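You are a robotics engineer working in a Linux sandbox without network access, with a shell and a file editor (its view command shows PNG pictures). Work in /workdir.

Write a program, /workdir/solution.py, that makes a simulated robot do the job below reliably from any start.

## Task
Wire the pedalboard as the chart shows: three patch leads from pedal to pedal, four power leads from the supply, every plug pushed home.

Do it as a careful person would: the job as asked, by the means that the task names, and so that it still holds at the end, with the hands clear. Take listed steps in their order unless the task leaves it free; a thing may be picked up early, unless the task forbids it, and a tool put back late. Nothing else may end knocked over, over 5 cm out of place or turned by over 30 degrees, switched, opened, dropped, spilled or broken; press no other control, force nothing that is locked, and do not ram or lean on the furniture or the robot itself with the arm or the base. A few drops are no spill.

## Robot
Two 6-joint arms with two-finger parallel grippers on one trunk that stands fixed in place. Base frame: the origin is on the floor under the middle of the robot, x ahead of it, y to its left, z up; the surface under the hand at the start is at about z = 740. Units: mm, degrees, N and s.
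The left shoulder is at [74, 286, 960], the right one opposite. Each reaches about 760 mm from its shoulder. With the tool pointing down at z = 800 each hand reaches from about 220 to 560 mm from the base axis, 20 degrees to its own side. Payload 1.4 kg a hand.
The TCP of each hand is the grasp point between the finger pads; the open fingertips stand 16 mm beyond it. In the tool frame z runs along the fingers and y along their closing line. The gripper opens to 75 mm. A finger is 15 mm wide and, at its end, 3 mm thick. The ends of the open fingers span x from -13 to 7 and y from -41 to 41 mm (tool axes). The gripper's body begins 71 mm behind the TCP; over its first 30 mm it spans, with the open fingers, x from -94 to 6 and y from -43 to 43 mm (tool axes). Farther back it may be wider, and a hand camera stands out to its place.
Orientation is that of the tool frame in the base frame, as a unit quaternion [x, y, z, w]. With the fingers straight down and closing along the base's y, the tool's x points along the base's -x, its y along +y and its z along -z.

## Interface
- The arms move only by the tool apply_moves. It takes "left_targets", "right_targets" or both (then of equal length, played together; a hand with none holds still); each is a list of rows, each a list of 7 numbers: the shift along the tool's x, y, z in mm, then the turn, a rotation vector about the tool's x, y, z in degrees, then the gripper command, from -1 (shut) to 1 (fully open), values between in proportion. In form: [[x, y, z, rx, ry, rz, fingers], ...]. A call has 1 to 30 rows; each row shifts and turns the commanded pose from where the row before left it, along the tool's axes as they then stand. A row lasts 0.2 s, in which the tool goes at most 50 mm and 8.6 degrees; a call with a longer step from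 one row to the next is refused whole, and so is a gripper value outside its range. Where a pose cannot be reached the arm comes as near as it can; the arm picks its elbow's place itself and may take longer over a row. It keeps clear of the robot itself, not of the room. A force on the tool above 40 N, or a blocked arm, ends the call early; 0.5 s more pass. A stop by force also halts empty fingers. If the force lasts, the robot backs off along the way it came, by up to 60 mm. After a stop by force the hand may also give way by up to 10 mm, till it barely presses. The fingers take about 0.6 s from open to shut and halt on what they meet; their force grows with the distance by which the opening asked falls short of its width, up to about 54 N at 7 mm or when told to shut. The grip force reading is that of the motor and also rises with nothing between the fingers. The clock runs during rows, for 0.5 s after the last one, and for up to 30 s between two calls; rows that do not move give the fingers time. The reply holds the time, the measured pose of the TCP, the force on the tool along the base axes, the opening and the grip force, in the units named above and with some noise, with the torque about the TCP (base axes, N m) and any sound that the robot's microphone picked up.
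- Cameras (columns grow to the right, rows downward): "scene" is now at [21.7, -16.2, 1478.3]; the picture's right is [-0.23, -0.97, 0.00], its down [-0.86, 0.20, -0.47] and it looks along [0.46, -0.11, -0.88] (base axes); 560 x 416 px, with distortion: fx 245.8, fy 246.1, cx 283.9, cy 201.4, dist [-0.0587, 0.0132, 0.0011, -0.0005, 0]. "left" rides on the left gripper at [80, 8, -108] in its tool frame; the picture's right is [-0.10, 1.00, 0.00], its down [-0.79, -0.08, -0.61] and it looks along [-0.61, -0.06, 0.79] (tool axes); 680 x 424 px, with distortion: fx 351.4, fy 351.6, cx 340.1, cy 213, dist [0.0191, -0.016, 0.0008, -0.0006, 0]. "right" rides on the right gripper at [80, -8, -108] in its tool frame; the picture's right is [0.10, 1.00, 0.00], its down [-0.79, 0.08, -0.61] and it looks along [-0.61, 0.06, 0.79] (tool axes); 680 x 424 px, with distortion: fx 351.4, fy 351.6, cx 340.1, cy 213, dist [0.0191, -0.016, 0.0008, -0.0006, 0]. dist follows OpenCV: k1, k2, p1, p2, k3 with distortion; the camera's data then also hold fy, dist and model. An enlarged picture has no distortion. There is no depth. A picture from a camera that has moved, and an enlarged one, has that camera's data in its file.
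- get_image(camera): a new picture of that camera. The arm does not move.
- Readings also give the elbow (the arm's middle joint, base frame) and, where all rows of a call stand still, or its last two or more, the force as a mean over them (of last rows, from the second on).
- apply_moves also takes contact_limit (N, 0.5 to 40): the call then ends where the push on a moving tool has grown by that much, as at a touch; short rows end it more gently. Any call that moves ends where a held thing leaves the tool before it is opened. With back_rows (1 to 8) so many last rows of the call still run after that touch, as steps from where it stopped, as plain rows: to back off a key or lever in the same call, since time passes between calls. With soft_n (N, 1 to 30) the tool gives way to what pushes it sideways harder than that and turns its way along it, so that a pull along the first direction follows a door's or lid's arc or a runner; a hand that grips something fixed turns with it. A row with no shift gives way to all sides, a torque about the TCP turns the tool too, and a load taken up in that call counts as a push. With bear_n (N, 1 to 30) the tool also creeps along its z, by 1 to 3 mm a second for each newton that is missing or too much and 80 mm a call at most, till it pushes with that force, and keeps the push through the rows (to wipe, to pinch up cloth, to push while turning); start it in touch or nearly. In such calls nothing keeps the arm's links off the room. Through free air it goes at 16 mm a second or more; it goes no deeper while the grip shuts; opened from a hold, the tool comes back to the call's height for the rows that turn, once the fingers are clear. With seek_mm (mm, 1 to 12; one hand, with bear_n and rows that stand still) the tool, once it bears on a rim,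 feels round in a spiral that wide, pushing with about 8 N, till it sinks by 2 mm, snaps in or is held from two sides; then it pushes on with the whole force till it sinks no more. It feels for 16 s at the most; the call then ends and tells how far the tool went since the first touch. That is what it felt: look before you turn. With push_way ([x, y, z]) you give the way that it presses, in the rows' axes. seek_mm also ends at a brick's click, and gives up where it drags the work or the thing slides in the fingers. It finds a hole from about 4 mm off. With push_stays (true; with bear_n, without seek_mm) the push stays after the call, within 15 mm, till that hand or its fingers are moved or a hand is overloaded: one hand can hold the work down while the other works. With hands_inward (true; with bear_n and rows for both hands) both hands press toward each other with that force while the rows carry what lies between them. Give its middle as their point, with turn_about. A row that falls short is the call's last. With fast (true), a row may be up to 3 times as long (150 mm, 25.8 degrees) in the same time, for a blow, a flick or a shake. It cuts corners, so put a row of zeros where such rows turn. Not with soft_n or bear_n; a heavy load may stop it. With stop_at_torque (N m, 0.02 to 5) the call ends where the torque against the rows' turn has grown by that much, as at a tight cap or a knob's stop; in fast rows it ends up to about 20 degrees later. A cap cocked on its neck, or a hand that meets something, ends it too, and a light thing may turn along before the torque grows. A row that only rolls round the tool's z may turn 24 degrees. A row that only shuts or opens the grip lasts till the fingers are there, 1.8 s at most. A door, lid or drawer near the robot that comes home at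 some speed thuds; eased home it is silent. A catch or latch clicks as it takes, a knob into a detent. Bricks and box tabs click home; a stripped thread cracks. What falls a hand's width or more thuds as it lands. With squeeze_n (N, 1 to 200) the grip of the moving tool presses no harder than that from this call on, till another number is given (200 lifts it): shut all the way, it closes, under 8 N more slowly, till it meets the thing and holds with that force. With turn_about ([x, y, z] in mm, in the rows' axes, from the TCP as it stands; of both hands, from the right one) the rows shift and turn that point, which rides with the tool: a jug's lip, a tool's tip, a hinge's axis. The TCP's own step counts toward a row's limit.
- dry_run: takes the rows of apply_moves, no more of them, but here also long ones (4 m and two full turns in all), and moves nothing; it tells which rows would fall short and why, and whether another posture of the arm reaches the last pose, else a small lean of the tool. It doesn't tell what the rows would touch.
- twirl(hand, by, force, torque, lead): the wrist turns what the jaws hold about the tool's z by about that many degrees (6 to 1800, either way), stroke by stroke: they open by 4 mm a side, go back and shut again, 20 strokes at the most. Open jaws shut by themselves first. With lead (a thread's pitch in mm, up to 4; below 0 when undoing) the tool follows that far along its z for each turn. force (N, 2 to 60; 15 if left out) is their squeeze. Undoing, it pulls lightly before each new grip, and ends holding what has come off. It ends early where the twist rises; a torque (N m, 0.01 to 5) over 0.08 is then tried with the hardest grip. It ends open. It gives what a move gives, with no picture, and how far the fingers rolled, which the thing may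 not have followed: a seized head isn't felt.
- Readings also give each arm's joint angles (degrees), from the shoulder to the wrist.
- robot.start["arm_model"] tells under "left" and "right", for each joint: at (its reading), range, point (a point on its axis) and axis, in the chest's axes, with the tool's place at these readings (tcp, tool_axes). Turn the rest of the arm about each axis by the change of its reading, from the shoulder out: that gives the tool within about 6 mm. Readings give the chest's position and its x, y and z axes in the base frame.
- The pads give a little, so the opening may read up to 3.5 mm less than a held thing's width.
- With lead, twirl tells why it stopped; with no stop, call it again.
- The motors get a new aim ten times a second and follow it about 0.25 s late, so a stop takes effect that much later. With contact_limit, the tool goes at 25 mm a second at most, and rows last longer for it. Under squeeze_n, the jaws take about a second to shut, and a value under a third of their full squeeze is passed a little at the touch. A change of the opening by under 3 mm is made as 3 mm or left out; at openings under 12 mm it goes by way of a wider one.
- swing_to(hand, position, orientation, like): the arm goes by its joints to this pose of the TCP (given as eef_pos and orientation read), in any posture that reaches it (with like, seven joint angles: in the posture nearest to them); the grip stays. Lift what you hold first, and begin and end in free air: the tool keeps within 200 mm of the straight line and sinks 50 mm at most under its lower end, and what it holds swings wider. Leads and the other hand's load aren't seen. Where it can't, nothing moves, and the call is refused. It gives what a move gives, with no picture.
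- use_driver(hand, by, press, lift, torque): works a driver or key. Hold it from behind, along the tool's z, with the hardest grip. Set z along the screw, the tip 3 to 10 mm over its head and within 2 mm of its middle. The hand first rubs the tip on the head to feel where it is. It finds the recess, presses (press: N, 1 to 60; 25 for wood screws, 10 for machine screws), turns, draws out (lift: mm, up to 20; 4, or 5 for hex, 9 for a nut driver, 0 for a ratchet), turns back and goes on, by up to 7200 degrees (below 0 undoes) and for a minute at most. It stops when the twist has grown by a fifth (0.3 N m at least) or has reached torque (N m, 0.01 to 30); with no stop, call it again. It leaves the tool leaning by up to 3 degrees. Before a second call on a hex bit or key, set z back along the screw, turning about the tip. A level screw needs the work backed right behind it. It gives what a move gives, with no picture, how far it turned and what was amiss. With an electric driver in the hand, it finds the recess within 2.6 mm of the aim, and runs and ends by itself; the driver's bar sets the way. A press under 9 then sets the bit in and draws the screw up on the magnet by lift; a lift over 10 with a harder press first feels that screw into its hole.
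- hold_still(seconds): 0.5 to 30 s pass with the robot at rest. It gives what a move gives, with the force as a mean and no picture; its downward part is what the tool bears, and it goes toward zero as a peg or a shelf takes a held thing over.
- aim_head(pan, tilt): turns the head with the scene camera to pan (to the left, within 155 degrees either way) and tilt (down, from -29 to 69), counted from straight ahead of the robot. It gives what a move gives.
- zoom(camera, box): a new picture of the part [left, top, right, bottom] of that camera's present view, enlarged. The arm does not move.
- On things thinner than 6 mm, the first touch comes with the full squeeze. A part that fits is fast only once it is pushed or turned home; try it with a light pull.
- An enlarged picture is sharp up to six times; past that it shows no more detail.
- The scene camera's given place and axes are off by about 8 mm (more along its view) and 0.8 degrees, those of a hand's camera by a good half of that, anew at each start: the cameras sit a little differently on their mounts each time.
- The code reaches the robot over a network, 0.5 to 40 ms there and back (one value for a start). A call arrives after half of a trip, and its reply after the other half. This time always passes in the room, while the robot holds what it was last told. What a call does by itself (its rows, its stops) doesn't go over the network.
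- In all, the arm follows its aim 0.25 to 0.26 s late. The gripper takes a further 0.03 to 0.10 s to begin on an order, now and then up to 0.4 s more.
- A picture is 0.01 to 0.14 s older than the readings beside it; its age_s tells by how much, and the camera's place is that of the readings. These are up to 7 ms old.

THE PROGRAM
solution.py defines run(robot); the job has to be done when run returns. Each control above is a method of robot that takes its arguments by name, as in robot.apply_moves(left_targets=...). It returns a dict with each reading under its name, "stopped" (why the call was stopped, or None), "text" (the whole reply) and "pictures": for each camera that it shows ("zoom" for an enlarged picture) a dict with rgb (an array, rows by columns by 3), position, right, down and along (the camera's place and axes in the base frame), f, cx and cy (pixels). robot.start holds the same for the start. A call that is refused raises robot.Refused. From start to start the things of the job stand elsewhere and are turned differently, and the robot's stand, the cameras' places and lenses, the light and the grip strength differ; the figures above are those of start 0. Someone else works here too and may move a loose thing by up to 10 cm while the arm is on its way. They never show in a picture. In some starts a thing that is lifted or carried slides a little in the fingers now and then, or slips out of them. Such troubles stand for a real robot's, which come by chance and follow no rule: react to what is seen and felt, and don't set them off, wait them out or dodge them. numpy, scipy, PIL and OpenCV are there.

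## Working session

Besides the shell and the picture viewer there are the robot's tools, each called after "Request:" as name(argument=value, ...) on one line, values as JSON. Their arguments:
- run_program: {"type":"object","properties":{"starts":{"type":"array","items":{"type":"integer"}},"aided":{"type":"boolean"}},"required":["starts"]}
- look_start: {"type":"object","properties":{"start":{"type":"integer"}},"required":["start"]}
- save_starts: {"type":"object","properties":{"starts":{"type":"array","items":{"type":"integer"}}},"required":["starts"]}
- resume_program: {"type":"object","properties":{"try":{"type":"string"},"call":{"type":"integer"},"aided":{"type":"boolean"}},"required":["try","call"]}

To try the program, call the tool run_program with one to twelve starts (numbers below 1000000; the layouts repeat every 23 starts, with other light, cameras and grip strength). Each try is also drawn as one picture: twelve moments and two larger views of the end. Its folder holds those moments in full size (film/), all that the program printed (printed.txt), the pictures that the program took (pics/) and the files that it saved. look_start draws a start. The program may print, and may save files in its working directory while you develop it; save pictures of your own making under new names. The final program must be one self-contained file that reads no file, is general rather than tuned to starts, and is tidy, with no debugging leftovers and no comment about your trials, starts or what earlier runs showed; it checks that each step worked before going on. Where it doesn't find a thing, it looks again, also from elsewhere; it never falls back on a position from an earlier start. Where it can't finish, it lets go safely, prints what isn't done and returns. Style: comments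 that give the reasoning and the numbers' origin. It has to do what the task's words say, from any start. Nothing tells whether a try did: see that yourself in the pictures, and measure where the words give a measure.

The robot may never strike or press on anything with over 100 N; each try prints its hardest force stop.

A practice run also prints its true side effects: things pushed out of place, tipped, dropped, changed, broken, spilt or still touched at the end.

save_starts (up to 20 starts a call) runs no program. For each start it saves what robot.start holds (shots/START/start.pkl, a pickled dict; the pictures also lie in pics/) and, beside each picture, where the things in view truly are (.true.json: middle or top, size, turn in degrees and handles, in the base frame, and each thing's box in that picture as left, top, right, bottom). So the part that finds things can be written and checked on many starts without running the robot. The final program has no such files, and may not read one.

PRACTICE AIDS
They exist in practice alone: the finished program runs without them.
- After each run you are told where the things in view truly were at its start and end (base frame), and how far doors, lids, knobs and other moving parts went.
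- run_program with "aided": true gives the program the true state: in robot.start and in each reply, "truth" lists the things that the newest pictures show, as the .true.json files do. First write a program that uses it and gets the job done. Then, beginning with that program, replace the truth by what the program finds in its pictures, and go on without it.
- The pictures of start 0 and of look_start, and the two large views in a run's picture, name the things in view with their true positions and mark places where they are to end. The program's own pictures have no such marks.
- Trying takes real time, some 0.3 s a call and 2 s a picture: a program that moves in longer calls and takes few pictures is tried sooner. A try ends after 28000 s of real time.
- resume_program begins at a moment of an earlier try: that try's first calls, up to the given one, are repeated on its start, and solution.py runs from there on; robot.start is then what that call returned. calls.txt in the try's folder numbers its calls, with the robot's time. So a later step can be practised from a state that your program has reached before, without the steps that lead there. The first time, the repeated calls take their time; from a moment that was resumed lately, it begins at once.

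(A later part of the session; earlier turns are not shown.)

View /workdir/dev/m1.png

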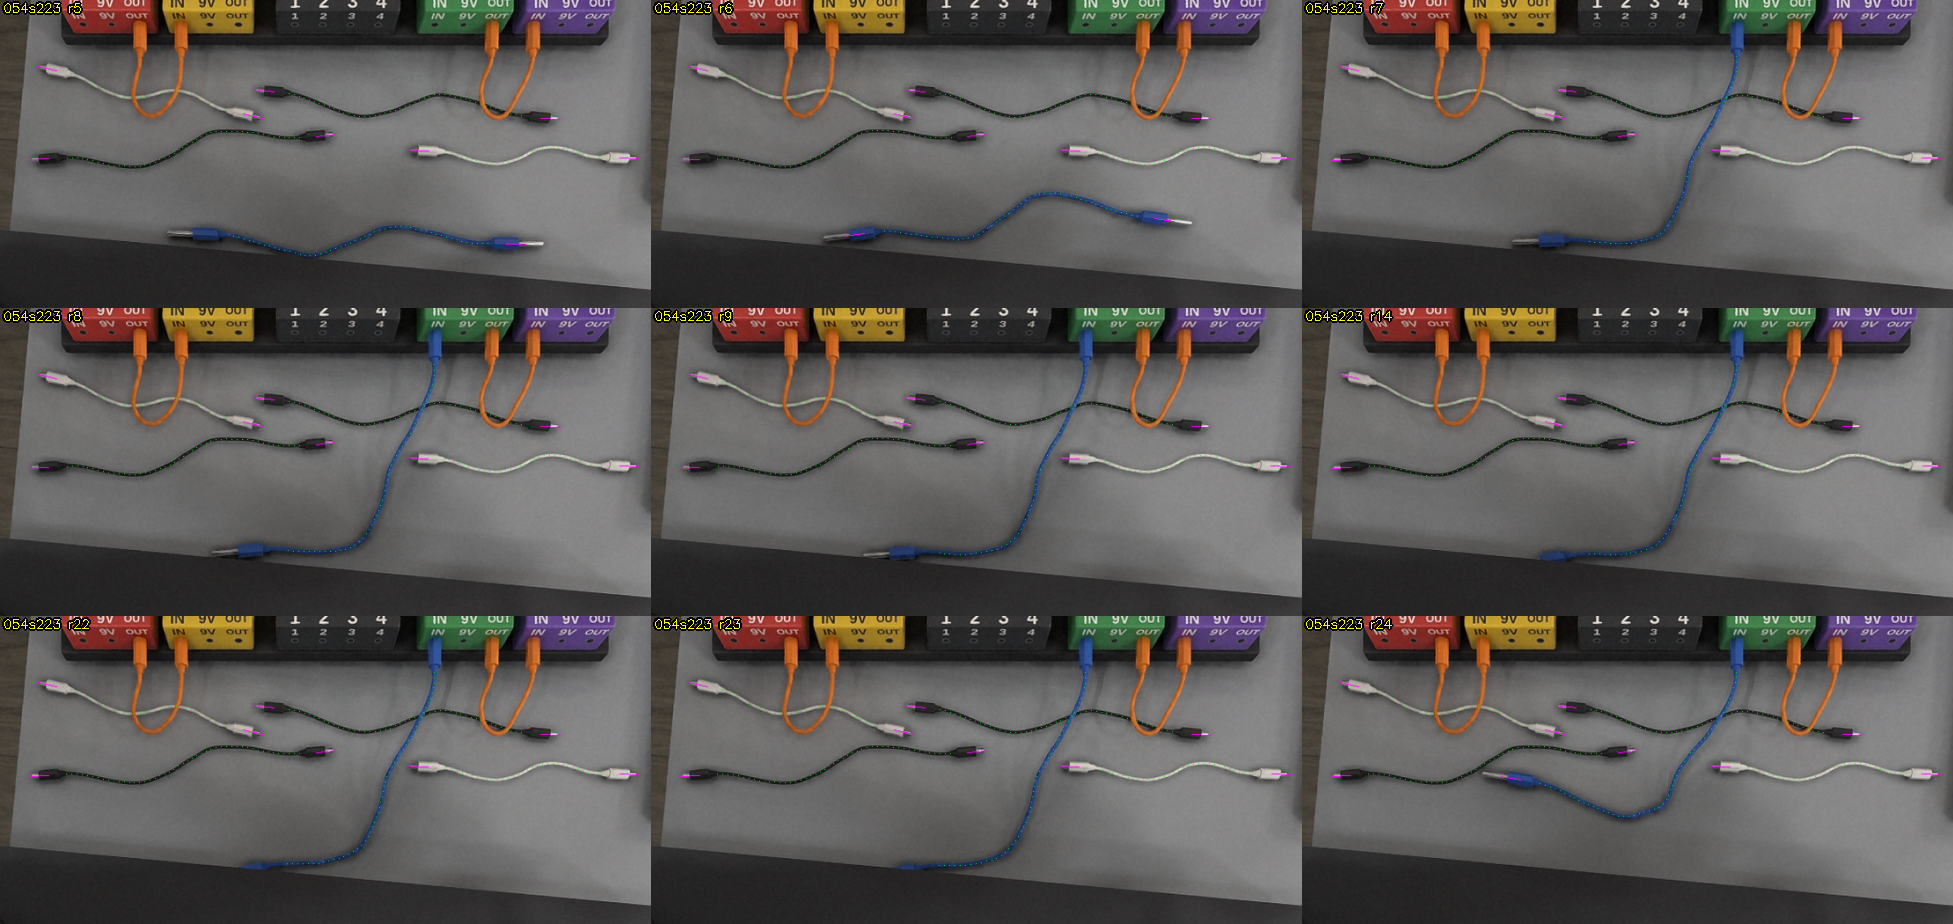

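```bash
cd /workdir/dev; wc -l p1.py p2.py p3.py p4.py; cat off.py; cat p1.py
```

```text
   541 p1.py
   322 p2.py
   381 p3.py
   644 p4.py
  1888 total
import sys,os; os.environ['OMP_NUM_THREADS']=os.environ['OPENBLAS_NUM_THREADS']='1'
sys.path.insert(0,'/workdir/dev')
import pickle,glob,time,numpy as np,cv2,dbg,main
from main import *
from mont import mont
class Fake:
    Refused=Exception
    def __init__(s,n): s.start=pickle.load(open(f'/workdir/shots/{n}/start.pkl','rb'))
def oldview(v):
    w=View.__new__(View); w.rgb,w.size,w.f,w.centre,w.dist,w.p,w.R=v.rgb,v.size,v.f,v.c,v.dist,v.p,v.R; return w
def oldjob(n):
    b,wide,vs,_=pickle.load(open(glob.glob(f'/workdir/runs/02[01]_start{n}/scene.pkl')[0],'rb'))
    job=Job(Fake(n)); job.board.origin,job.board.axes=b; job.head=oldview(wide); it=iter([oldview(v) for v in vs]*3)
    job.scene=lambda X:next(it)
    return job
def draw(view,kind,p,R,im=None,col=(0,255,0)):
    ends,faces=body_edges(kind); im=view.rgb[...,::-1].copy() if im is None else im
    seen=(np.einsum('ei,efi->ef',(view.p-p)@R-ends[:,0],faces)>0).any(-1)
    for a,b in view.project(p+ends@R.T)[seen]:
        for t in np.linspace(0,1,max(2,int(np.linalg.norm(a-b)/7))):
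            x,y=np.round(a+t*(b-a)).astype(int)
            if 0<=x<im.shape[1] and 0<=y<im.shape[0]: im[y:y+2,x:x+2]=col
    return im
def fits(d,nums=None,out='/workdir/dev/m1.png',cols=5,h=380):
    ims=[];labs=[]
    for f in sorted(glob.glob(f'/workdir/runs/{d}*/d*_fit.pkl')):
        n=int(os.path.basename(f)[1:4])
        if nums and n not in nums: continue
        v,kind,m,A,sp,tu,p,R,s=pickle.load(open(f,'rb'))[:9]; v=dbg.unpack(v)
        im=v.rgb[...,::-1].copy()
        if kind.width<11: im=np.uint8(255*(im/255.)**.7)
        im=draw(v,kind,p,R,im); k=h/max(im.shape[:2]); ims.append(cv2.resize(im,None,fx=k,fy=k,interpolation=cv2.INTER_AREA)); labs.append('%d %.2f'%(n,s))
    mont(ims,cols,out,labels=labs)
def state(run,rnd):
    """job, views of the survey of this round"""
    d=f'/workdir/runs/{run}/'; L=open(d+'log.txt').read().split('== round ')
    blk=[b for b in L if b.startswith(f'{rnd} ')][0]; call=int(blk.split()[2])
    import re
    n=[int(x) for x in re.findall(r'<d(\d+)>',blk) if os.path.exists(d+'d%s_survey.pkl'%x)][0]
    job,_=pickle.load(open(d+'ck%03d.pkl'%call,'rb')); vs,seated,leads=pickle.load(open(d+'d%03d_survey.pkl'%n,'rb'))[:3]
    fresh=Job(Fake(int(run.split('start')[1])%23))
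    for k,v in fresh.__dict__.items(): job.__dict__.setdefault(k,v)
    return job,[dbg.unpack(v) for v in vs]
def plan_at(run,rnd):
    job,vs=state(run,rnd); t=time.time(); plan,leads=job.survey(vs); t1=time.time()
    P=Planner(job,vs[0],plan,leads); st=P.steps(); print('##',run,rnd,round(t1-t,1),round(time.time()-t1,1))
    if st: dbg.step(job,st)
    return job,P,st
"""Wires the pedalboard: first the three patch leads, then the four power leads.

The lettering on the pedals ties the three cameras and both arms to the board. The scene camera
finds the leads; a hand camera then measures one plug, on the table and again between the fingers,
and the hand pushes it into its socket until it snaps. After each plug the table is looked over
anew, so a plug that has slipped, rolled or been moved is simply taken from where it now lies.

Lengths are mm, angles degrees, forces N. Unless said otherwise places are in the board's frame:
origin in the middle of the row of sockets, x into the sockets, y to the left, z up. A heading is
the way a pin or a hand points, seen from above; 0 is into the sockets.
"""
from collections import namedtuple
import copy

import cv2
import numpy as np
from PIL import Image, ImageDraw, ImageFont
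from scipy.spatial.transform import Rotation
import dbg  #DBG

# ---------------------------------------------------------------------------------------------
# The job and its things. Sizes are measured on the parts in enlarged pictures.

PEDALS = {'DRIVE': 243., 'PHASE': 137., 'DELAY': -137., 'REVERB': -243.}   # y of their middles
JACKS = {'IN': 31., '9V': 0., 'OUT': -31.}                                  # y from a pedal's middle
SOCKETS = {f'{pedal} {jack}': y + dy for pedal, y in PEDALS.items() for jack, dy in JACKS.items()}
SOCKETS.update({f'supply {n}': 75. - 30 * n for n in (1, 2, 3, 4)})
TOP = 23.05          # the tops of the pedals and of the supply
TABLE = -41.
SOCKET_HEIGHT = 781.  # base frame: the surface at 740, less TABLE

# The chart behind the board, each line with the colour of the lead that is cut to its length.
Line = namedtuple('Line', 'colour left right')
CHART = [Line('orange', 'DRIVE OUT', 'PHASE IN'), Line('blue', 'PHASE OUT', 'DELAY IN'),
         Line('orange', 'DELAY OUT', 'REVERB IN'),
         Line('black', 'DRIVE 9V', 'supply 1'), Line('white', 'PHASE 9V', 'supply 2'),
         Line('white', 'supply 3', 'DELAY 9V'), Line('black', 'supply 4', 'REVERB 9V')]

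# A plug is a pin, an eight-sided body and a strain relief. The pads take it `grip` behind the
# body's front: far enough back for the fingers to stay 4 mm off the pedal when it is home.
# Between the pads, which hide a little of it, it seems `held` wide.
Kind = namedtuple('Kind', 'width body relief pin grip held')
PATCH = Kind(13., 28., 8., 30., 17.5, 13.)
POWER = Kind(10.3, 21.5, 9., 9.5, 15., 10.)
KIND = {'orange': PATCH, 'blue': PATCH, 'white': POWER, 'black': POWER}
TAKES = {socket: KIND[line.colour] for line in CHART for socket in line[1:]}
CABLE = {'orange': 150., 'blue': 312., 'white': 189., 'black': 281.}      # from relief to relief

Plug = namedtuple('Plug', 'middle heading score')     # middle of the body; score 1.2 if all is seen
Lead = namedtuple('Lead', 'colour plugs socket course')   # loose plugs; the socket that holds the rest


class Miss(Exception):
    """A step didn't work. The job goes on from a fresh look at the table."""


# ---------------------------------------------------------------------------------------------
# Geometry. All of it takes stacks of values as well as single ones.

RAD = np.pi / 180
EX, EY, EZ = np.eye(3)


def norm(v):
    return np.linalg.norm(v, axis=-1)


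def wrap(angle):
    return (angle + 180) % 360 - 180


def ramp(x, low, high):
    return np.clip((x - low) / (high - low), 0, 1)


def towards(heading):
    return np.stack([np.cos(heading * RAD), np.sin(heading * RAD), np.zeros(np.shape(heading))], -1)


def bearing(v):
    return np.arctan2(v[..., 1], v[..., 0]) / RAD


def rotm(v):
    """Rotation vector (radians) to matrix."""
    v = np.array(v, float)
    return Rotation.from_rotvec(v.reshape(-1, 3)).as_matrix().reshape(v.shape[:-1] + (3, 3))


def rotv(R):
    return Rotation.from_matrix(np.array(R).reshape(-1, 3, 3)).as_rotvec().reshape(R.shape[:-1])


def about(axis, angle):
    return rotm(np.multiply.outer(angle, axis) * RAD)


def back(R):
    return np.swapaxes(R, -1, -2)


def apply(R, v):
    return (R @ np.asarray(v)[..., None])[..., 0]


def posture(heading, tilt=30., roll=0.):
    """Tool axes. Tilted by 30 degrees the fingers' slanting front edge stands nearly upright, clear
    of the pedals, and the hand camera sees plug and socket together."""
    return about(EZ, heading) @ about(EX, roll) @ about(EY, -tilt) @ np.diag([-1., 1, -1])


def heading_of(R):
    return bearing(np.cross(R[..., 1], EZ))


def pitch_of(axes):
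    """How far a plug points down."""
    return -np.arcsin(axes[2, 0]) / RAD


def corners(xs, ys, zs):
    return np.array([(x, y, z) for x in xs for y in ys for z in zs], float)


# ---------------------------------------------------------------------------------------------
# Pictures, and where a camera stands as told by the board's lettering.

def pick(image, px):
    """The image's values at any array of (column, row)."""
    flat = np.float32(px).reshape(-1, 2)
    block = np.zeros((len(flat) // 1000 + 1, 1000, 2), np.float32)   # remap wants a plane of places
    block.reshape(-1, 2)[:len(flat)] = flat
    out = cv2.remap(image, block, None, cv2.INTER_LINEAR, borderMode=cv2.BORDER_REPLICATE)
    return out.reshape(-1, *image.shape[2:])[:len(flat)].reshape(px.shape[:-1] + image.shape[2:])


class View:
    """A picture with its lens, and the camera's place p and axes R in the frame of the moment."""

    def __init__(self, reply):
        picture, = reply['pictures'].values()
        self.rgb = picture['rgb']
        self.size = np.array(self.rgb.shape[1::-1])
        self.f = np.array([picture['f'], picture.get('fy', picture['f'])])
        self.centre = np.array([picture['cx'], picture['cy']])
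        self.dist = np.array(picture.get('dist', np.zeros(5)), float)
        self.p = np.array(picture['position'], float)
        self.R = rotm(rotv(np.array([picture['right'], picture['down'], picture['along']]).T))

    def at(self, p, R):
        view = copy.copy(self)
        view.p, view.R = p, R
        return view

    def project(self, X):
        X = (X - self.p) @ self.R
        x, y = (np.clip(X[..., i] / np.maximum(X[..., 2], 1e-3), -1.7, 1.7) for i in (0, 1))
        if self.dist.any():
            k1, k2, p1, p2, k3 = self.dist
            r = x * x + y * y
            x, y = x * k + 2 * p1 * x * y + p2 * (r + 2 * x * x), y * k + p1 * (r + 2 * y * y) + 2 * p2 * x * y
        return np.stack([x, y], -1) * self.f + self.centre

    def shows(self, X, border=0):
        px = self.project(X)
        return ((px > border) & (px < self.size - 1 - border)).all(-1)

    def colours(self, X):
        return pick(self.rgb, self.project(X))

    def drop(self, X, z):
        """X, moved along the line of sight to the height z."""
        return self.p + (X - self.p) * ((z - self.p[2]) / (X[..., 2] - self.p[2]))[..., None]

    def box(self, X):
        px = self.project(X)
        low = np.clip(px.min(0), 0, self.size - 20)
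        return [*map(float, low), *map(float, np.clip(px.max(0), low + 20, self.size))]


FINE = 3    # pixels per mm of the marks' patterns
Mark = namedtuple('Mark', 'middle right down pattern channel small')


def lettering(text, width, height):
    sheet = Image.new('L', (900, 160))
    pen = ImageDraw.Draw(sheet)
    pen.text((20, 20), text, 255, ImageFont.load_default(100), stroke_width=2)
    if text == '1':     # the supply's 1 has a foot, that of the built-in font has none
        left, _, right, bottom = sheet.getbbox()
        pen.rectangle((left, bottom - 11, right + 16, bottom - 1), 255)
    size = round(width * FINE), round(height * FINE)
    ink = cv2.resize(np.float32(sheet.crop(sheet.getbbox())), size, interpolation=cv2.INTER_AREA)
    return cv2.GaussianBlur(np.pad(ink, 2 * FINE), (0, 0), 1.)


def socket_ring(radius, face):
    r = np.hypot(*np.mgrid[-7 * FINE:7 * FINE + 1, -7 * FINE:7 * FINE + 1]) / FINE
    return cv2.GaussianBlur(np.float32(np.where(r < radius, 0, np.where(r < radius + .7, 150, face))), (0, 0), 1.)


def board_marks():
    """All that is printed on the board, and its sockets, each with the colour channel that shows
    it best against its paint: red, yellow (with black letters), green, violet and black."""
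    marks = []

    def add(middle, right, down, pattern, channel, small=False):
        marks.append(Mark(np.array(middle, float), right, down, pattern, np.float32(channel), small))

    for name, dy, height, ink, paint in (('DRIVE', -.2, 15.8, EY, EX), ('PHASE', -.3, 14, -EX, EX),
                                         ('DELAY', .6, 14.8, EX, EY), ('REVERB', -.1, 11.7, EY, EZ)):
        add((75.6, PEDALS[name] + dy, TOP), EY, EX, lettering(name, 67.5, height), ink)
        for jack, w, h, on_top, radius in (('IN', 12.6, 10, 1.06, 3.6), ('9V', 16.2, 10, 1.06, 3.15),
                                           ('OUT', 23.3, 8.2, 1, 3.6)):
            y = SOCKETS[f'{name} {jack}']
            add((0, y, 14.75), -EY, -EZ, lettering(jack, w, h), ink)
            add((9.1, y, TOP), -EY, -EX, lettering(jack, w * on_top, h * on_top), ink)
            add((-.4, y, 0), -EY, -EZ, socket_ring(radius, 200), paint, True)
    grey = .3, .4, .3
    for n in '1234':
        y = SOCKETS[f'supply {n}']
        add((0, y, 14.75), -EY, -EZ, lettering(n, 7.7 if n == '4' else 6.9, 10), grey)
        add((10.6, y + .2, TOP), -EY, -EX, lettering(n, 11 if n == '4' else 9.8, 14.2), grey)
        add((-.4, y, 0), -EY, -EZ, socket_ring(3.15, 15), grey, True)
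    add((39.6, -.6, TOP), -EY, -EX, lettering('9 V SUPPLY', 88, 11.2), grey)
    return marks


MARKS = board_marks()


def find_marks(view, reach):
    """The marks that show within `reach` mm of where the view expects them: their places on the
    board, and the points in their planes where they seem to be."""
    def vertex(before, at, after):
        return .5 * (before - after) / min(before - 2 * at + after, -1e-9)

    found = []
    for mark in MARKS:
        sight = (mark.middle - view.p) / norm(mark.middle - view.p)
        facing = sight @ np.cross(mark.right, mark.down) > .2
        # The rings are alike and 30 mm apart, so a wide search would mix them up.
        if not facing or not view.shows(mark.middle, -reach) or (mark.small and reach > 15):
            continue
        m = int(reach * FINE)
        h, w = mark.pattern.shape
        i, j = np.mgrid[-m:h + m, -m:w + m]
        X = mark.middle + ((j - (w - 1) / 2)[..., None] * mark.right + (i - (h - 1) / 2)[..., None] * mark.down) / FINE
        match = cv2.matchTemplate(view.colours(X).astype(np.float32) @ mark.channel, mark.pattern, cv2.TM_CCOEFF_NORMED)
        i, j = np.unravel_index(match.argmax(), match.shape)
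        if match[i, j] > .62 and 0 < i < 2 * m and 0 < j < 2 * m and view.shows(X[i:i + h:h - 1, j:j + w:w - 1]).all():
            shift = ((j - m + vertex(*match[i, j - 1:j + 2])) * mark.right
                     + (i - m + vertex(*match[i - 1:i + 2, j])) * mark.down)
            found.append((mark.middle, mark.middle + shift / FINE))
    return np.array(found).reshape(-1, 2, 3).transpose(1, 0, 2)


def resect(view, spread, turn, reaches):
    """Moves the view to where the marks fit, from within about `spread` mm and `turn` degrees.
    Gives the new view, how many marks agree, and the information matrix of its shift and turn."""
    given, prior = view, np.diag(np.repeat([spread, turn * RAD], 3) ** -2.)
    for reach in reaches:
        X, seen = find_marks(view, reach)
        if len(X) < 3:
            return given, 0, None
        px = view.project(seen)
        for slack in np.r_[np.geomspace(2 * reach, 1, 10), 1, 1]:    # wrong matches lose weight by and by
            now = view.project(X)
            slopes = np.stack([(view.project(X - .01 * e) - now) / .01 for e in np.eye(3)]
                              + [(view.project(X - 1e-4 * np.cross(e, X - view.p)) - now) / 1e-4 for e in np.eye(3)], -1)
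            # A mark is good to 0.2 pixels and to the 0.12 mm of its measured place.
            noise = np.hypot(.2, .12 * view.f[0] / ((X - view.p) @ view.R[:, 2]))[:, None]
            error, slopes = (px - now) / noise, slopes / noise[..., None]
            weight = (1 + (norm(error) / (2.5 * slack)) ** 2) ** -2 / slack ** 2
< truncated lines 330-344 >
    X, seen = np.concatenate(X), np.concatenate(seen)
    if len(X) < 6:
        return None
    error = np.abs(seen - X)
    for slack in np.geomspace(reach, .4, 8):
        weight = (1 + (error / slack) ** 2) ** -2
        a, b = weight @ X / weight.sum(), weight @ seen / weight.sum()
        turn = np.angle(weight @ ((seen - b) * np.conj(X - a)))
        shift = b - a * np.exp(1j * turn)
        error = np.abs(seen - shift - X * np.exp(1j * turn))
    return (np.array([shift.real, shift.imag, 0]), turn / RAD) if (error < .8).sum() >= 6 else None


def find_board(view):
    """The board's origin and axes in the base frame, roughly, from the row of four painted tops."""
    x, y = np.mgrid[250:900:4, -600:600:4]
    tops = np.dstack([x, y, np.full(x.shape, SOCKET_HEIGHT + TOP)])
    hsv = cv2.cvtColor(view.colours(tops), cv2.COLOR_RGB2HSV_FULL).astype(float)
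    paints = [cv2.blur(np.float32((np.abs(wrap(hsv[..., 0] * 360 / 256 - hue)) < within) & (hsv[..., 1] > vivid)), (22, 28))
              for hue, within, vivid in ((0, 14, 110), (46, 14, 110), (132, 35, 70), (262, 28, 70))]
    best = -1, None, None
    for turn in np.arange(-40., 41):
        c, s, _ = towards(turn) / 4
        share = sum(cv2.warpAffine(paint, np.array([[1, 0, -dy * c], [0, 1, dy * s]]), paint.shape[::-1])
                    for paint, dy in zip(paints, PEDALS.values())) / 4
        i = np.unravel_index(share.argmax(), share.shape)
        if share[i] > best[0]:
            best = share[i], tops[i], about(EZ, turn)
    _, middle, axes = best
    return middle - axes @ [52, 0, TOP], axes


# ---------------------------------------------------------------------------------------------
# Finding plugs and cables.

class Plan:
    """A piece of the table as from straight above, a pixel a mm, at the height of a lying plug's
    axis; with a mask (0 to 1) for each colour of lead."""
    HEIGHT = TABLE + 5.5

    def __init__(self, views, low, high):
        self.low = np.round(low[:2])
        x, y = np.mgrid[self.low[0]:high[0], self.low[1]:high[1]]
        self.places = X = np.dstack([x, y, np.full(x.shape, self.HEIGHT)])
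        self.rgb = views[0].colours(X)
        for view in views[1:]:
            self.rgb = np.where(view.shows(X, 2)[..., None], view.colours(X), self.rgb)
        seen = np.any([view.shows(X) for view in views], 0) & ((x < -5) | (np.abs(y) > 322))     # all but the board
        if not seen.any():
            raise Miss('the camera does not see the table')
        # Colours are taken as log ratios to the ground around, which removes light, cast and
        # shade. On the grey table orange is 1.5 redder than blue, blue is -1.1, white is 0.45
        # lighter and black 1.1 darker; the ramps reach about halfway there.
        table = np.where(seen[..., None], self.rgb, np.uint8(np.median(self.rgb[seen], 0)))
        ground = np.log(cv2.medianBlur(table, 45) + np.float32(4))
        ratio = np.log(self.rgb + np.float32(4)) - ground
        tone, warmth, level = ratio.mean(2), ratio[..., 0] - ratio[..., 2], ground.mean(2)
        plain = ramp(np.abs(warmth), .6, .35)
        dark_ground = np.minimum(level - np.percentile(level[seen], 65) + .35, 0)   # grey isn't white there
        masks = {'orange': ramp(warmth, .5, 1), 'blue': ramp(-warmth, .35, .75),
                 'white': ramp(tone + dark_ground, .08, .3) * plain, 'black': ramp(-tone, .35, .8) * plain}
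        self.masks = {colour: mask * seen for colour, mask in masks.items()}
        # One face of a black plug may shine, as a stripe 4 mm wide that is barely darker than the ground.
        stripes = cv2.morphologyEx(self.masks['black'], cv2.MORPH_CLOSE, np.ones((5, 5))) * ramp(-tone, 0, .25)
        self.solids = dict(self.masks, black=np.maximum(self.masks['black'], .85 * stripes))
        hue = ground[..., 0] - ground[..., 2]
        self.off_table = cv2.blur(np.float32((dark_ground < -.1) | (np.abs(hue - np.median(hue[seen])) > .25) | ~seen), (41, 41))
        self.ridges = {colour: cv2.GaussianBlur(mask, (0, 0), .8) for colour, mask in self.masks.items()}

    def read(self, image, X):
        return pick(image, (X[..., :2] - self.low)[..., ::-1])

    def draw(self, image, X, value, width):
        cv2.polylines(image, [np.int32(X[:, :2] - self.low)[:, ::-1].copy()], False, value, width)

    def filled(self, colour, plug):
        """The share of this plug's body that shows its colour. A cable in its place fills 0.35."""
        kind = KIND[colour]
        spots = corners(np.linspace(-.45, .45, 8) * kind.body, np.linspace(-.4, .4, 5) * kind.width, (0,))
        return self.read(self.solids[colour], plug.middle + spots @ about(EZ, plug.heading).T).mean()

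    def plugs(self, colour, headings=np.arange(0., 360, 10)):
        """Whatever may be a plug of this colour, the best first. A body is full of the colour and
        has none beside it or ahead; a cable goes on from its rear."""
        kind, mask, solid = KIND[colour], self.masks[colour], self.solids[colour]
        l, w = kind.body / 2, kind.width / 2
        spots, weights = [], []
        for start, end, across, weight in ((1 - l, l - 1, np.linspace(1 - w, w - 1, 4), 1),
                                           (-l, l, (-w - 3.5, -w - 1.5, w + 1.5, w + 3.5), -.6),
                                           (l + 1.5, l + 5, (.5 - w, 1.5 - w, w - 1.5, w - .5), -.4),
                                           (-l - 10, -l - 5, (-w - .5, w + .5), -.2),
                                           (-l - 12, -l - 1, (0,), .2)):
            spots.append(corners(np.linspace(start, end, int((end - start) / 3) + 2), across, (0,)))
            weights += [weight / len(spots[-1])] * len(spots[-1])
        spots = np.concatenate(spots)

        def fit(X, heading):
            X = X[..., None, :] + spots @ back(about(EZ, heading))
            return self.read(solid, X) @ np.maximum(weights, 0) + self.read(mask, X) @ np.minimum(weights, 0)

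        X = np.argwhere(cv2.blur(solid, (7, 7))[::2, ::2] > .66) * 2 + self.low
        X = np.c_[X, np.full(len(X), self.HEIGHT)]
        scores, guesses = fit(X[:, None], headings), []
        while scores.size and scores.max() > .55 and len(guesses) < 30:
            i, j = np.unravel_index(scores.argmax(), scores.shape)
            near = np.mgrid[-2:2.1:.5, -2:2.1:.5, -9:9.1:1.5].reshape(3, -1).T
            score = fit(X[i] + near * [1, 1, 0], headings[j] + near[:, 2])
            best = np.average(near, 0, np.exp((score - score.max()) / .015))
            plug = Plug(X[i] + best * [1, 1, 0], wrap(headings[j] + best[2]), score.max())
            scores[np.ix_(norm(X - plug.middle) < kind.width, np.abs(wrap(headings - plug.heading)) < 120)] = 0
            # Front and rear look much alike; 30 mm of cable tell them apart.
            gaps = self.follow(colour, root(kind, plug), plug.heading + 180, 30)[-1].cost[0]
            guesses.append((plug.score - .03 * gaps, plug))
        plugs = []
        for worth, plug in sorted(guesses, key=lambda guess: -guess[0]):
            offsets = [np.abs((plug.middle - other.middle) @ about(EZ, other.heading)) for other in plugs]
            if worth > .5 and not any(along < kind.body and across < .7 * kind.width for along, across, _ in offsets):
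                plugs.append(plug)
        return plugs

    Step = namedtuple('Step', 'place heading cost parent')

    def follow(self, colour, place, heading, length):
        """The 400 cheapest ways that a cable may take from here, in steps of 3 mm. Bends and steps
        off its colour cost, so it runs straight on under or across another cable."""
        turns = np.arange(-12., 13, 4)
        steps = [self.Step(np.array([place]), np.array([heading]), np.zeros(1), np.zeros(1, int))]
        for _ in range(int(length / 3)):
            last = steps[-1]
            parent, turn = np.repeat(np.arange(len(last.cost)), len(turns)), np.tile(turns, len(last.cost))
            heading = last.heading[parent] + turn
            place = last.place[parent] + 3 * towards(heading)
            cost = last.cost[parent] + (turn / 20) ** 2 + ramp(self.read(self.ridges[colour], place), .85, .1)
            order = np.argsort(cost)
            alike = np.round(np.c_[place[:, :2] / 1.2, heading % 360 / 8]) @ [1e6, 1e2, 1]
            keep = order[np.sort(np.unique(alike[order], return_index=True)[1])][:400]
            steps.append(self.Step(place[keep], heading[keep], cost[keep], parent[keep]))
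        return steps

    @staticmethod
    def join(steps, colour, plug):
        """What it costs to take this plug for the far end of the cable in `steps`, and its course.
        A true lead costs under 10, or some 30 where much of it is hidden."""
        end = root(KIND[colour], plug)
        costs = [step.cost + (norm(step.place - end) / 2.5) ** 2 + (wrap(step.heading - plug.heading) / 20) ** 2
                 + ((3 * n - CABLE[colour]) / 15) ** 2 for n, step in enumerate(steps)]
        n = int(np.argmin([cost.min() for cost in costs]))
        return costs[n].min() + 30 * max(1.05 - plug.score, 0), Plan.course(steps[:n + 1], costs[n].argmin())

    @staticmethod
    def course(steps, i=0):
        """The places along the i-th cheapest of the ways in `steps`."""
        places = []
        for step in steps[::-1]:
            places.append(step.place[i])
            i = step.parent[i]
        return np.array(places[::-1])


def root(kind, plug):
    """Where the cable leaves a plug."""
    return plug.middle - towards(plug.heading) * (kind.body / 2 + kind.relief - 2)


def body_edges(kind):
    """The 24 edges of a plug's body (x along the pin), and the normals of the two faces at each."""
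    def around(angles):
        return np.roll(towards(angles), 1, -1)

    angles = np.arange(8) * 45.
    corner = around(angles + 22.5) * kind.width / 2 / np.cos(22.5 * RAD)
    following, half, cap, face = np.roll(corner, -1, 0), EX * kind.body / 2, np.tile(EX, (8, 1)), around(angles + 45)
    ends = np.stack([np.r_[corner + half, corner + half, corner - half],
                     np.r_[corner - half, following + half, following - half]], 1)
    return ends, np.stack([np.r_[around(angles), cap, -cap], np.r_[face, face, face]], 1)


def fit_plug(view, kind, middle, axes, spread, turn, level=False):
    """Fits the body's edges to an enlarged picture; its known size gives the distance. `spread` is
    how far it may be off (lengthwise in the picture, across, along the sight), with `level` at its
    given height; `turn` is how far it may be turned (roll, pitch, yaw). Gives its middle and axes,
    and the edges' mean strength."""
    edges, normals = body_edges(kind)
    sight = (middle - view.p) / norm(middle - view.p)
    across = np.cross(np.cross(sight, axes[:, 1]), sight) / norm(np.cross(sight, axes[:, 1]))
    ways = np.array([np.cross(across, sight), across, sight])
    ways[:2] -= level * np.outer(ways[:2, 2] / sight[2], sight)
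    sigma = np.r_[spread, np.array(turn) * RAD]
    scale = view.f[0] / ((middle - view.p) @ view.R[:, 2])        # pixels per mm
    image = cv2.GaussianBlur(np.log(view.rgb + np.float32(25)), (0, 0), max(.04 * scale, .6))
    # This filter answers to a step and not to a slope, so soft shadows don't draw the fit.
    sharp = np.float32([.25, .25, 0, -.75, -.75, 0, .75, .75, 0, -.25, -.25])[:, None]
    n, cell = 90, .1 * scale                                      # each edge is sought 9 mm around
    grid = np.mgrid[-n:n + 1, -n:n + 1].transpose(1, 2, 0) * cell
    rng = np.random.default_rng(0)

    def pose(u):
        x = u * sigma
        return middle + x[:, :3] @ ways, axes @ rotm(x[:, 3:] * [0, 1, 1]) @ rotm(x[:, 3:] * EX)

    def strength(u, maps):
        p, R = pose(u)
        off = view.project(p[:, None] + pieces.mean(1) @ back(R)) - centres
        at = np.clip(np.einsum('sab,nsb->nsa', frames, off) / cell, -n, n) + n
        at[..., 0] += np.arange(len(pieces)) * (2 * n + 1)
        return pick(maps, at[..., ::-1]) @ weights / weights.sum()

    best = np.zeros((1, 6))
    for width, reaches in ((1., (6, 4, 3, 2, 1, 0)), (.25, (3, 2, 1, 0))):
        (p,), (R,) = pose(best)
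        seen = (np.einsum('ei,efi->ef', (view.p - p) @ R - edges[:, 0], normals) > 0).any(1)
        pieces = np.array([(a + (b - a) * i / parts, a + (b - a) * (i + 1) / parts) for a, b in edges[seen]
                           for parts in [3 if a[0] != b[0] else 1] for i in range(parts)])
        px = view.project(p + pieces @ R.T)
        centres, lengths = px.mean(1), norm(px[:, 1] - px[:, 0]) + 1e-6
        along = (px[:, 1] - px[:, 0]) / lengths[:, None]
        frames = np.stack([along[:, ::-1] * [1, -1], along], 1)
        weights = lengths * np.where(pieces[:, 0, 0] != pieces[:, 1, 0], .6, 1)
        # For each piece of edge, a map of how strongly an edge of its length and slant shows.
        maps = np.concatenate([np.log1p(norm(cv2.filter2D(cv2.blur(
            pick(image, centre + grid @ frame), (2 * int(.4 * length / cell) + 1, 1)), -1, sharp)) / .03)
            for centre, frame, length in zip(centres, frames, lengths)])
        u = best + width * np.r_[np.zeros((1, 6)), rng.normal(size=(int(12000 * width), 6))]
        for reach in reaches:     # breed the best poses, on edges that are widened less and less
            widened = cv2.dilate(maps, np.ones((2 * reach + 1, 1)))
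            widened = cv2.GaussianBlur(widened, (1, 0), 0, sigmaY=.5 + reach / 2) if reach else maps
            jitter = np.minimum(.03 * (1 + reach) / (sigma * [1, 1, .2, 5, 12, 12]), .5)
            for _ in range(3):
                top = u[np.argsort(.012 * (u ** 2).sum(1) - strength(u, widened))[:30 + 30 * reach]]
                a, b, c = top[rng.integers(len(top), size=(3, 500 + 300 * reach))]
                u = np.r_[top, a + rng.uniform(0, .6, (len(a), 1)) * (b - c) + jitter * rng.normal(size=a.shape)]
        best = top[:5].mean(0)[None]
    (p,), (R,) = pose(best)
    dbg.fit(view, kind, middle, axes, spread, turn, p, R, strength(best, maps)[0])  #DBG
    return p, R, strength(best, maps)[0]


def find_finger(views, outline):
    """The shift that lays a finger's outline (pixels, clockwise) on an edge from dark to light. The
    fingers are what stays dark in the pictures from all places."""
    px, out = [], []
    for a, b in zip(outline, outline[1:]):
        px += [*np.linspace(a, b, 14)[1:-1]]
        out += [(b - a)[::-1] * [1, -1] / norm(b - a)] * 12
    light = np.minimum(np.max([view.rgb.mean(2) / np.median(view.rgb) for view in views], 0), 1.1).astype(np.float32)
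    best = np.zeros(2)
    for reach, step, probe in ((36, 1.5, 2), (2, .1, 1)):
        shifts = best + np.mgrid[-reach:reach:step, -reach:reach:step].reshape(2, -1).T
        outside, inside = (pick(light, shifts[:, None] + px + side * np.array(out)) for side in (probe, -probe))
        best = shifts[np.tanh((outside - inside) * probe ** 2).mean(1).argmax()]
    return best
```

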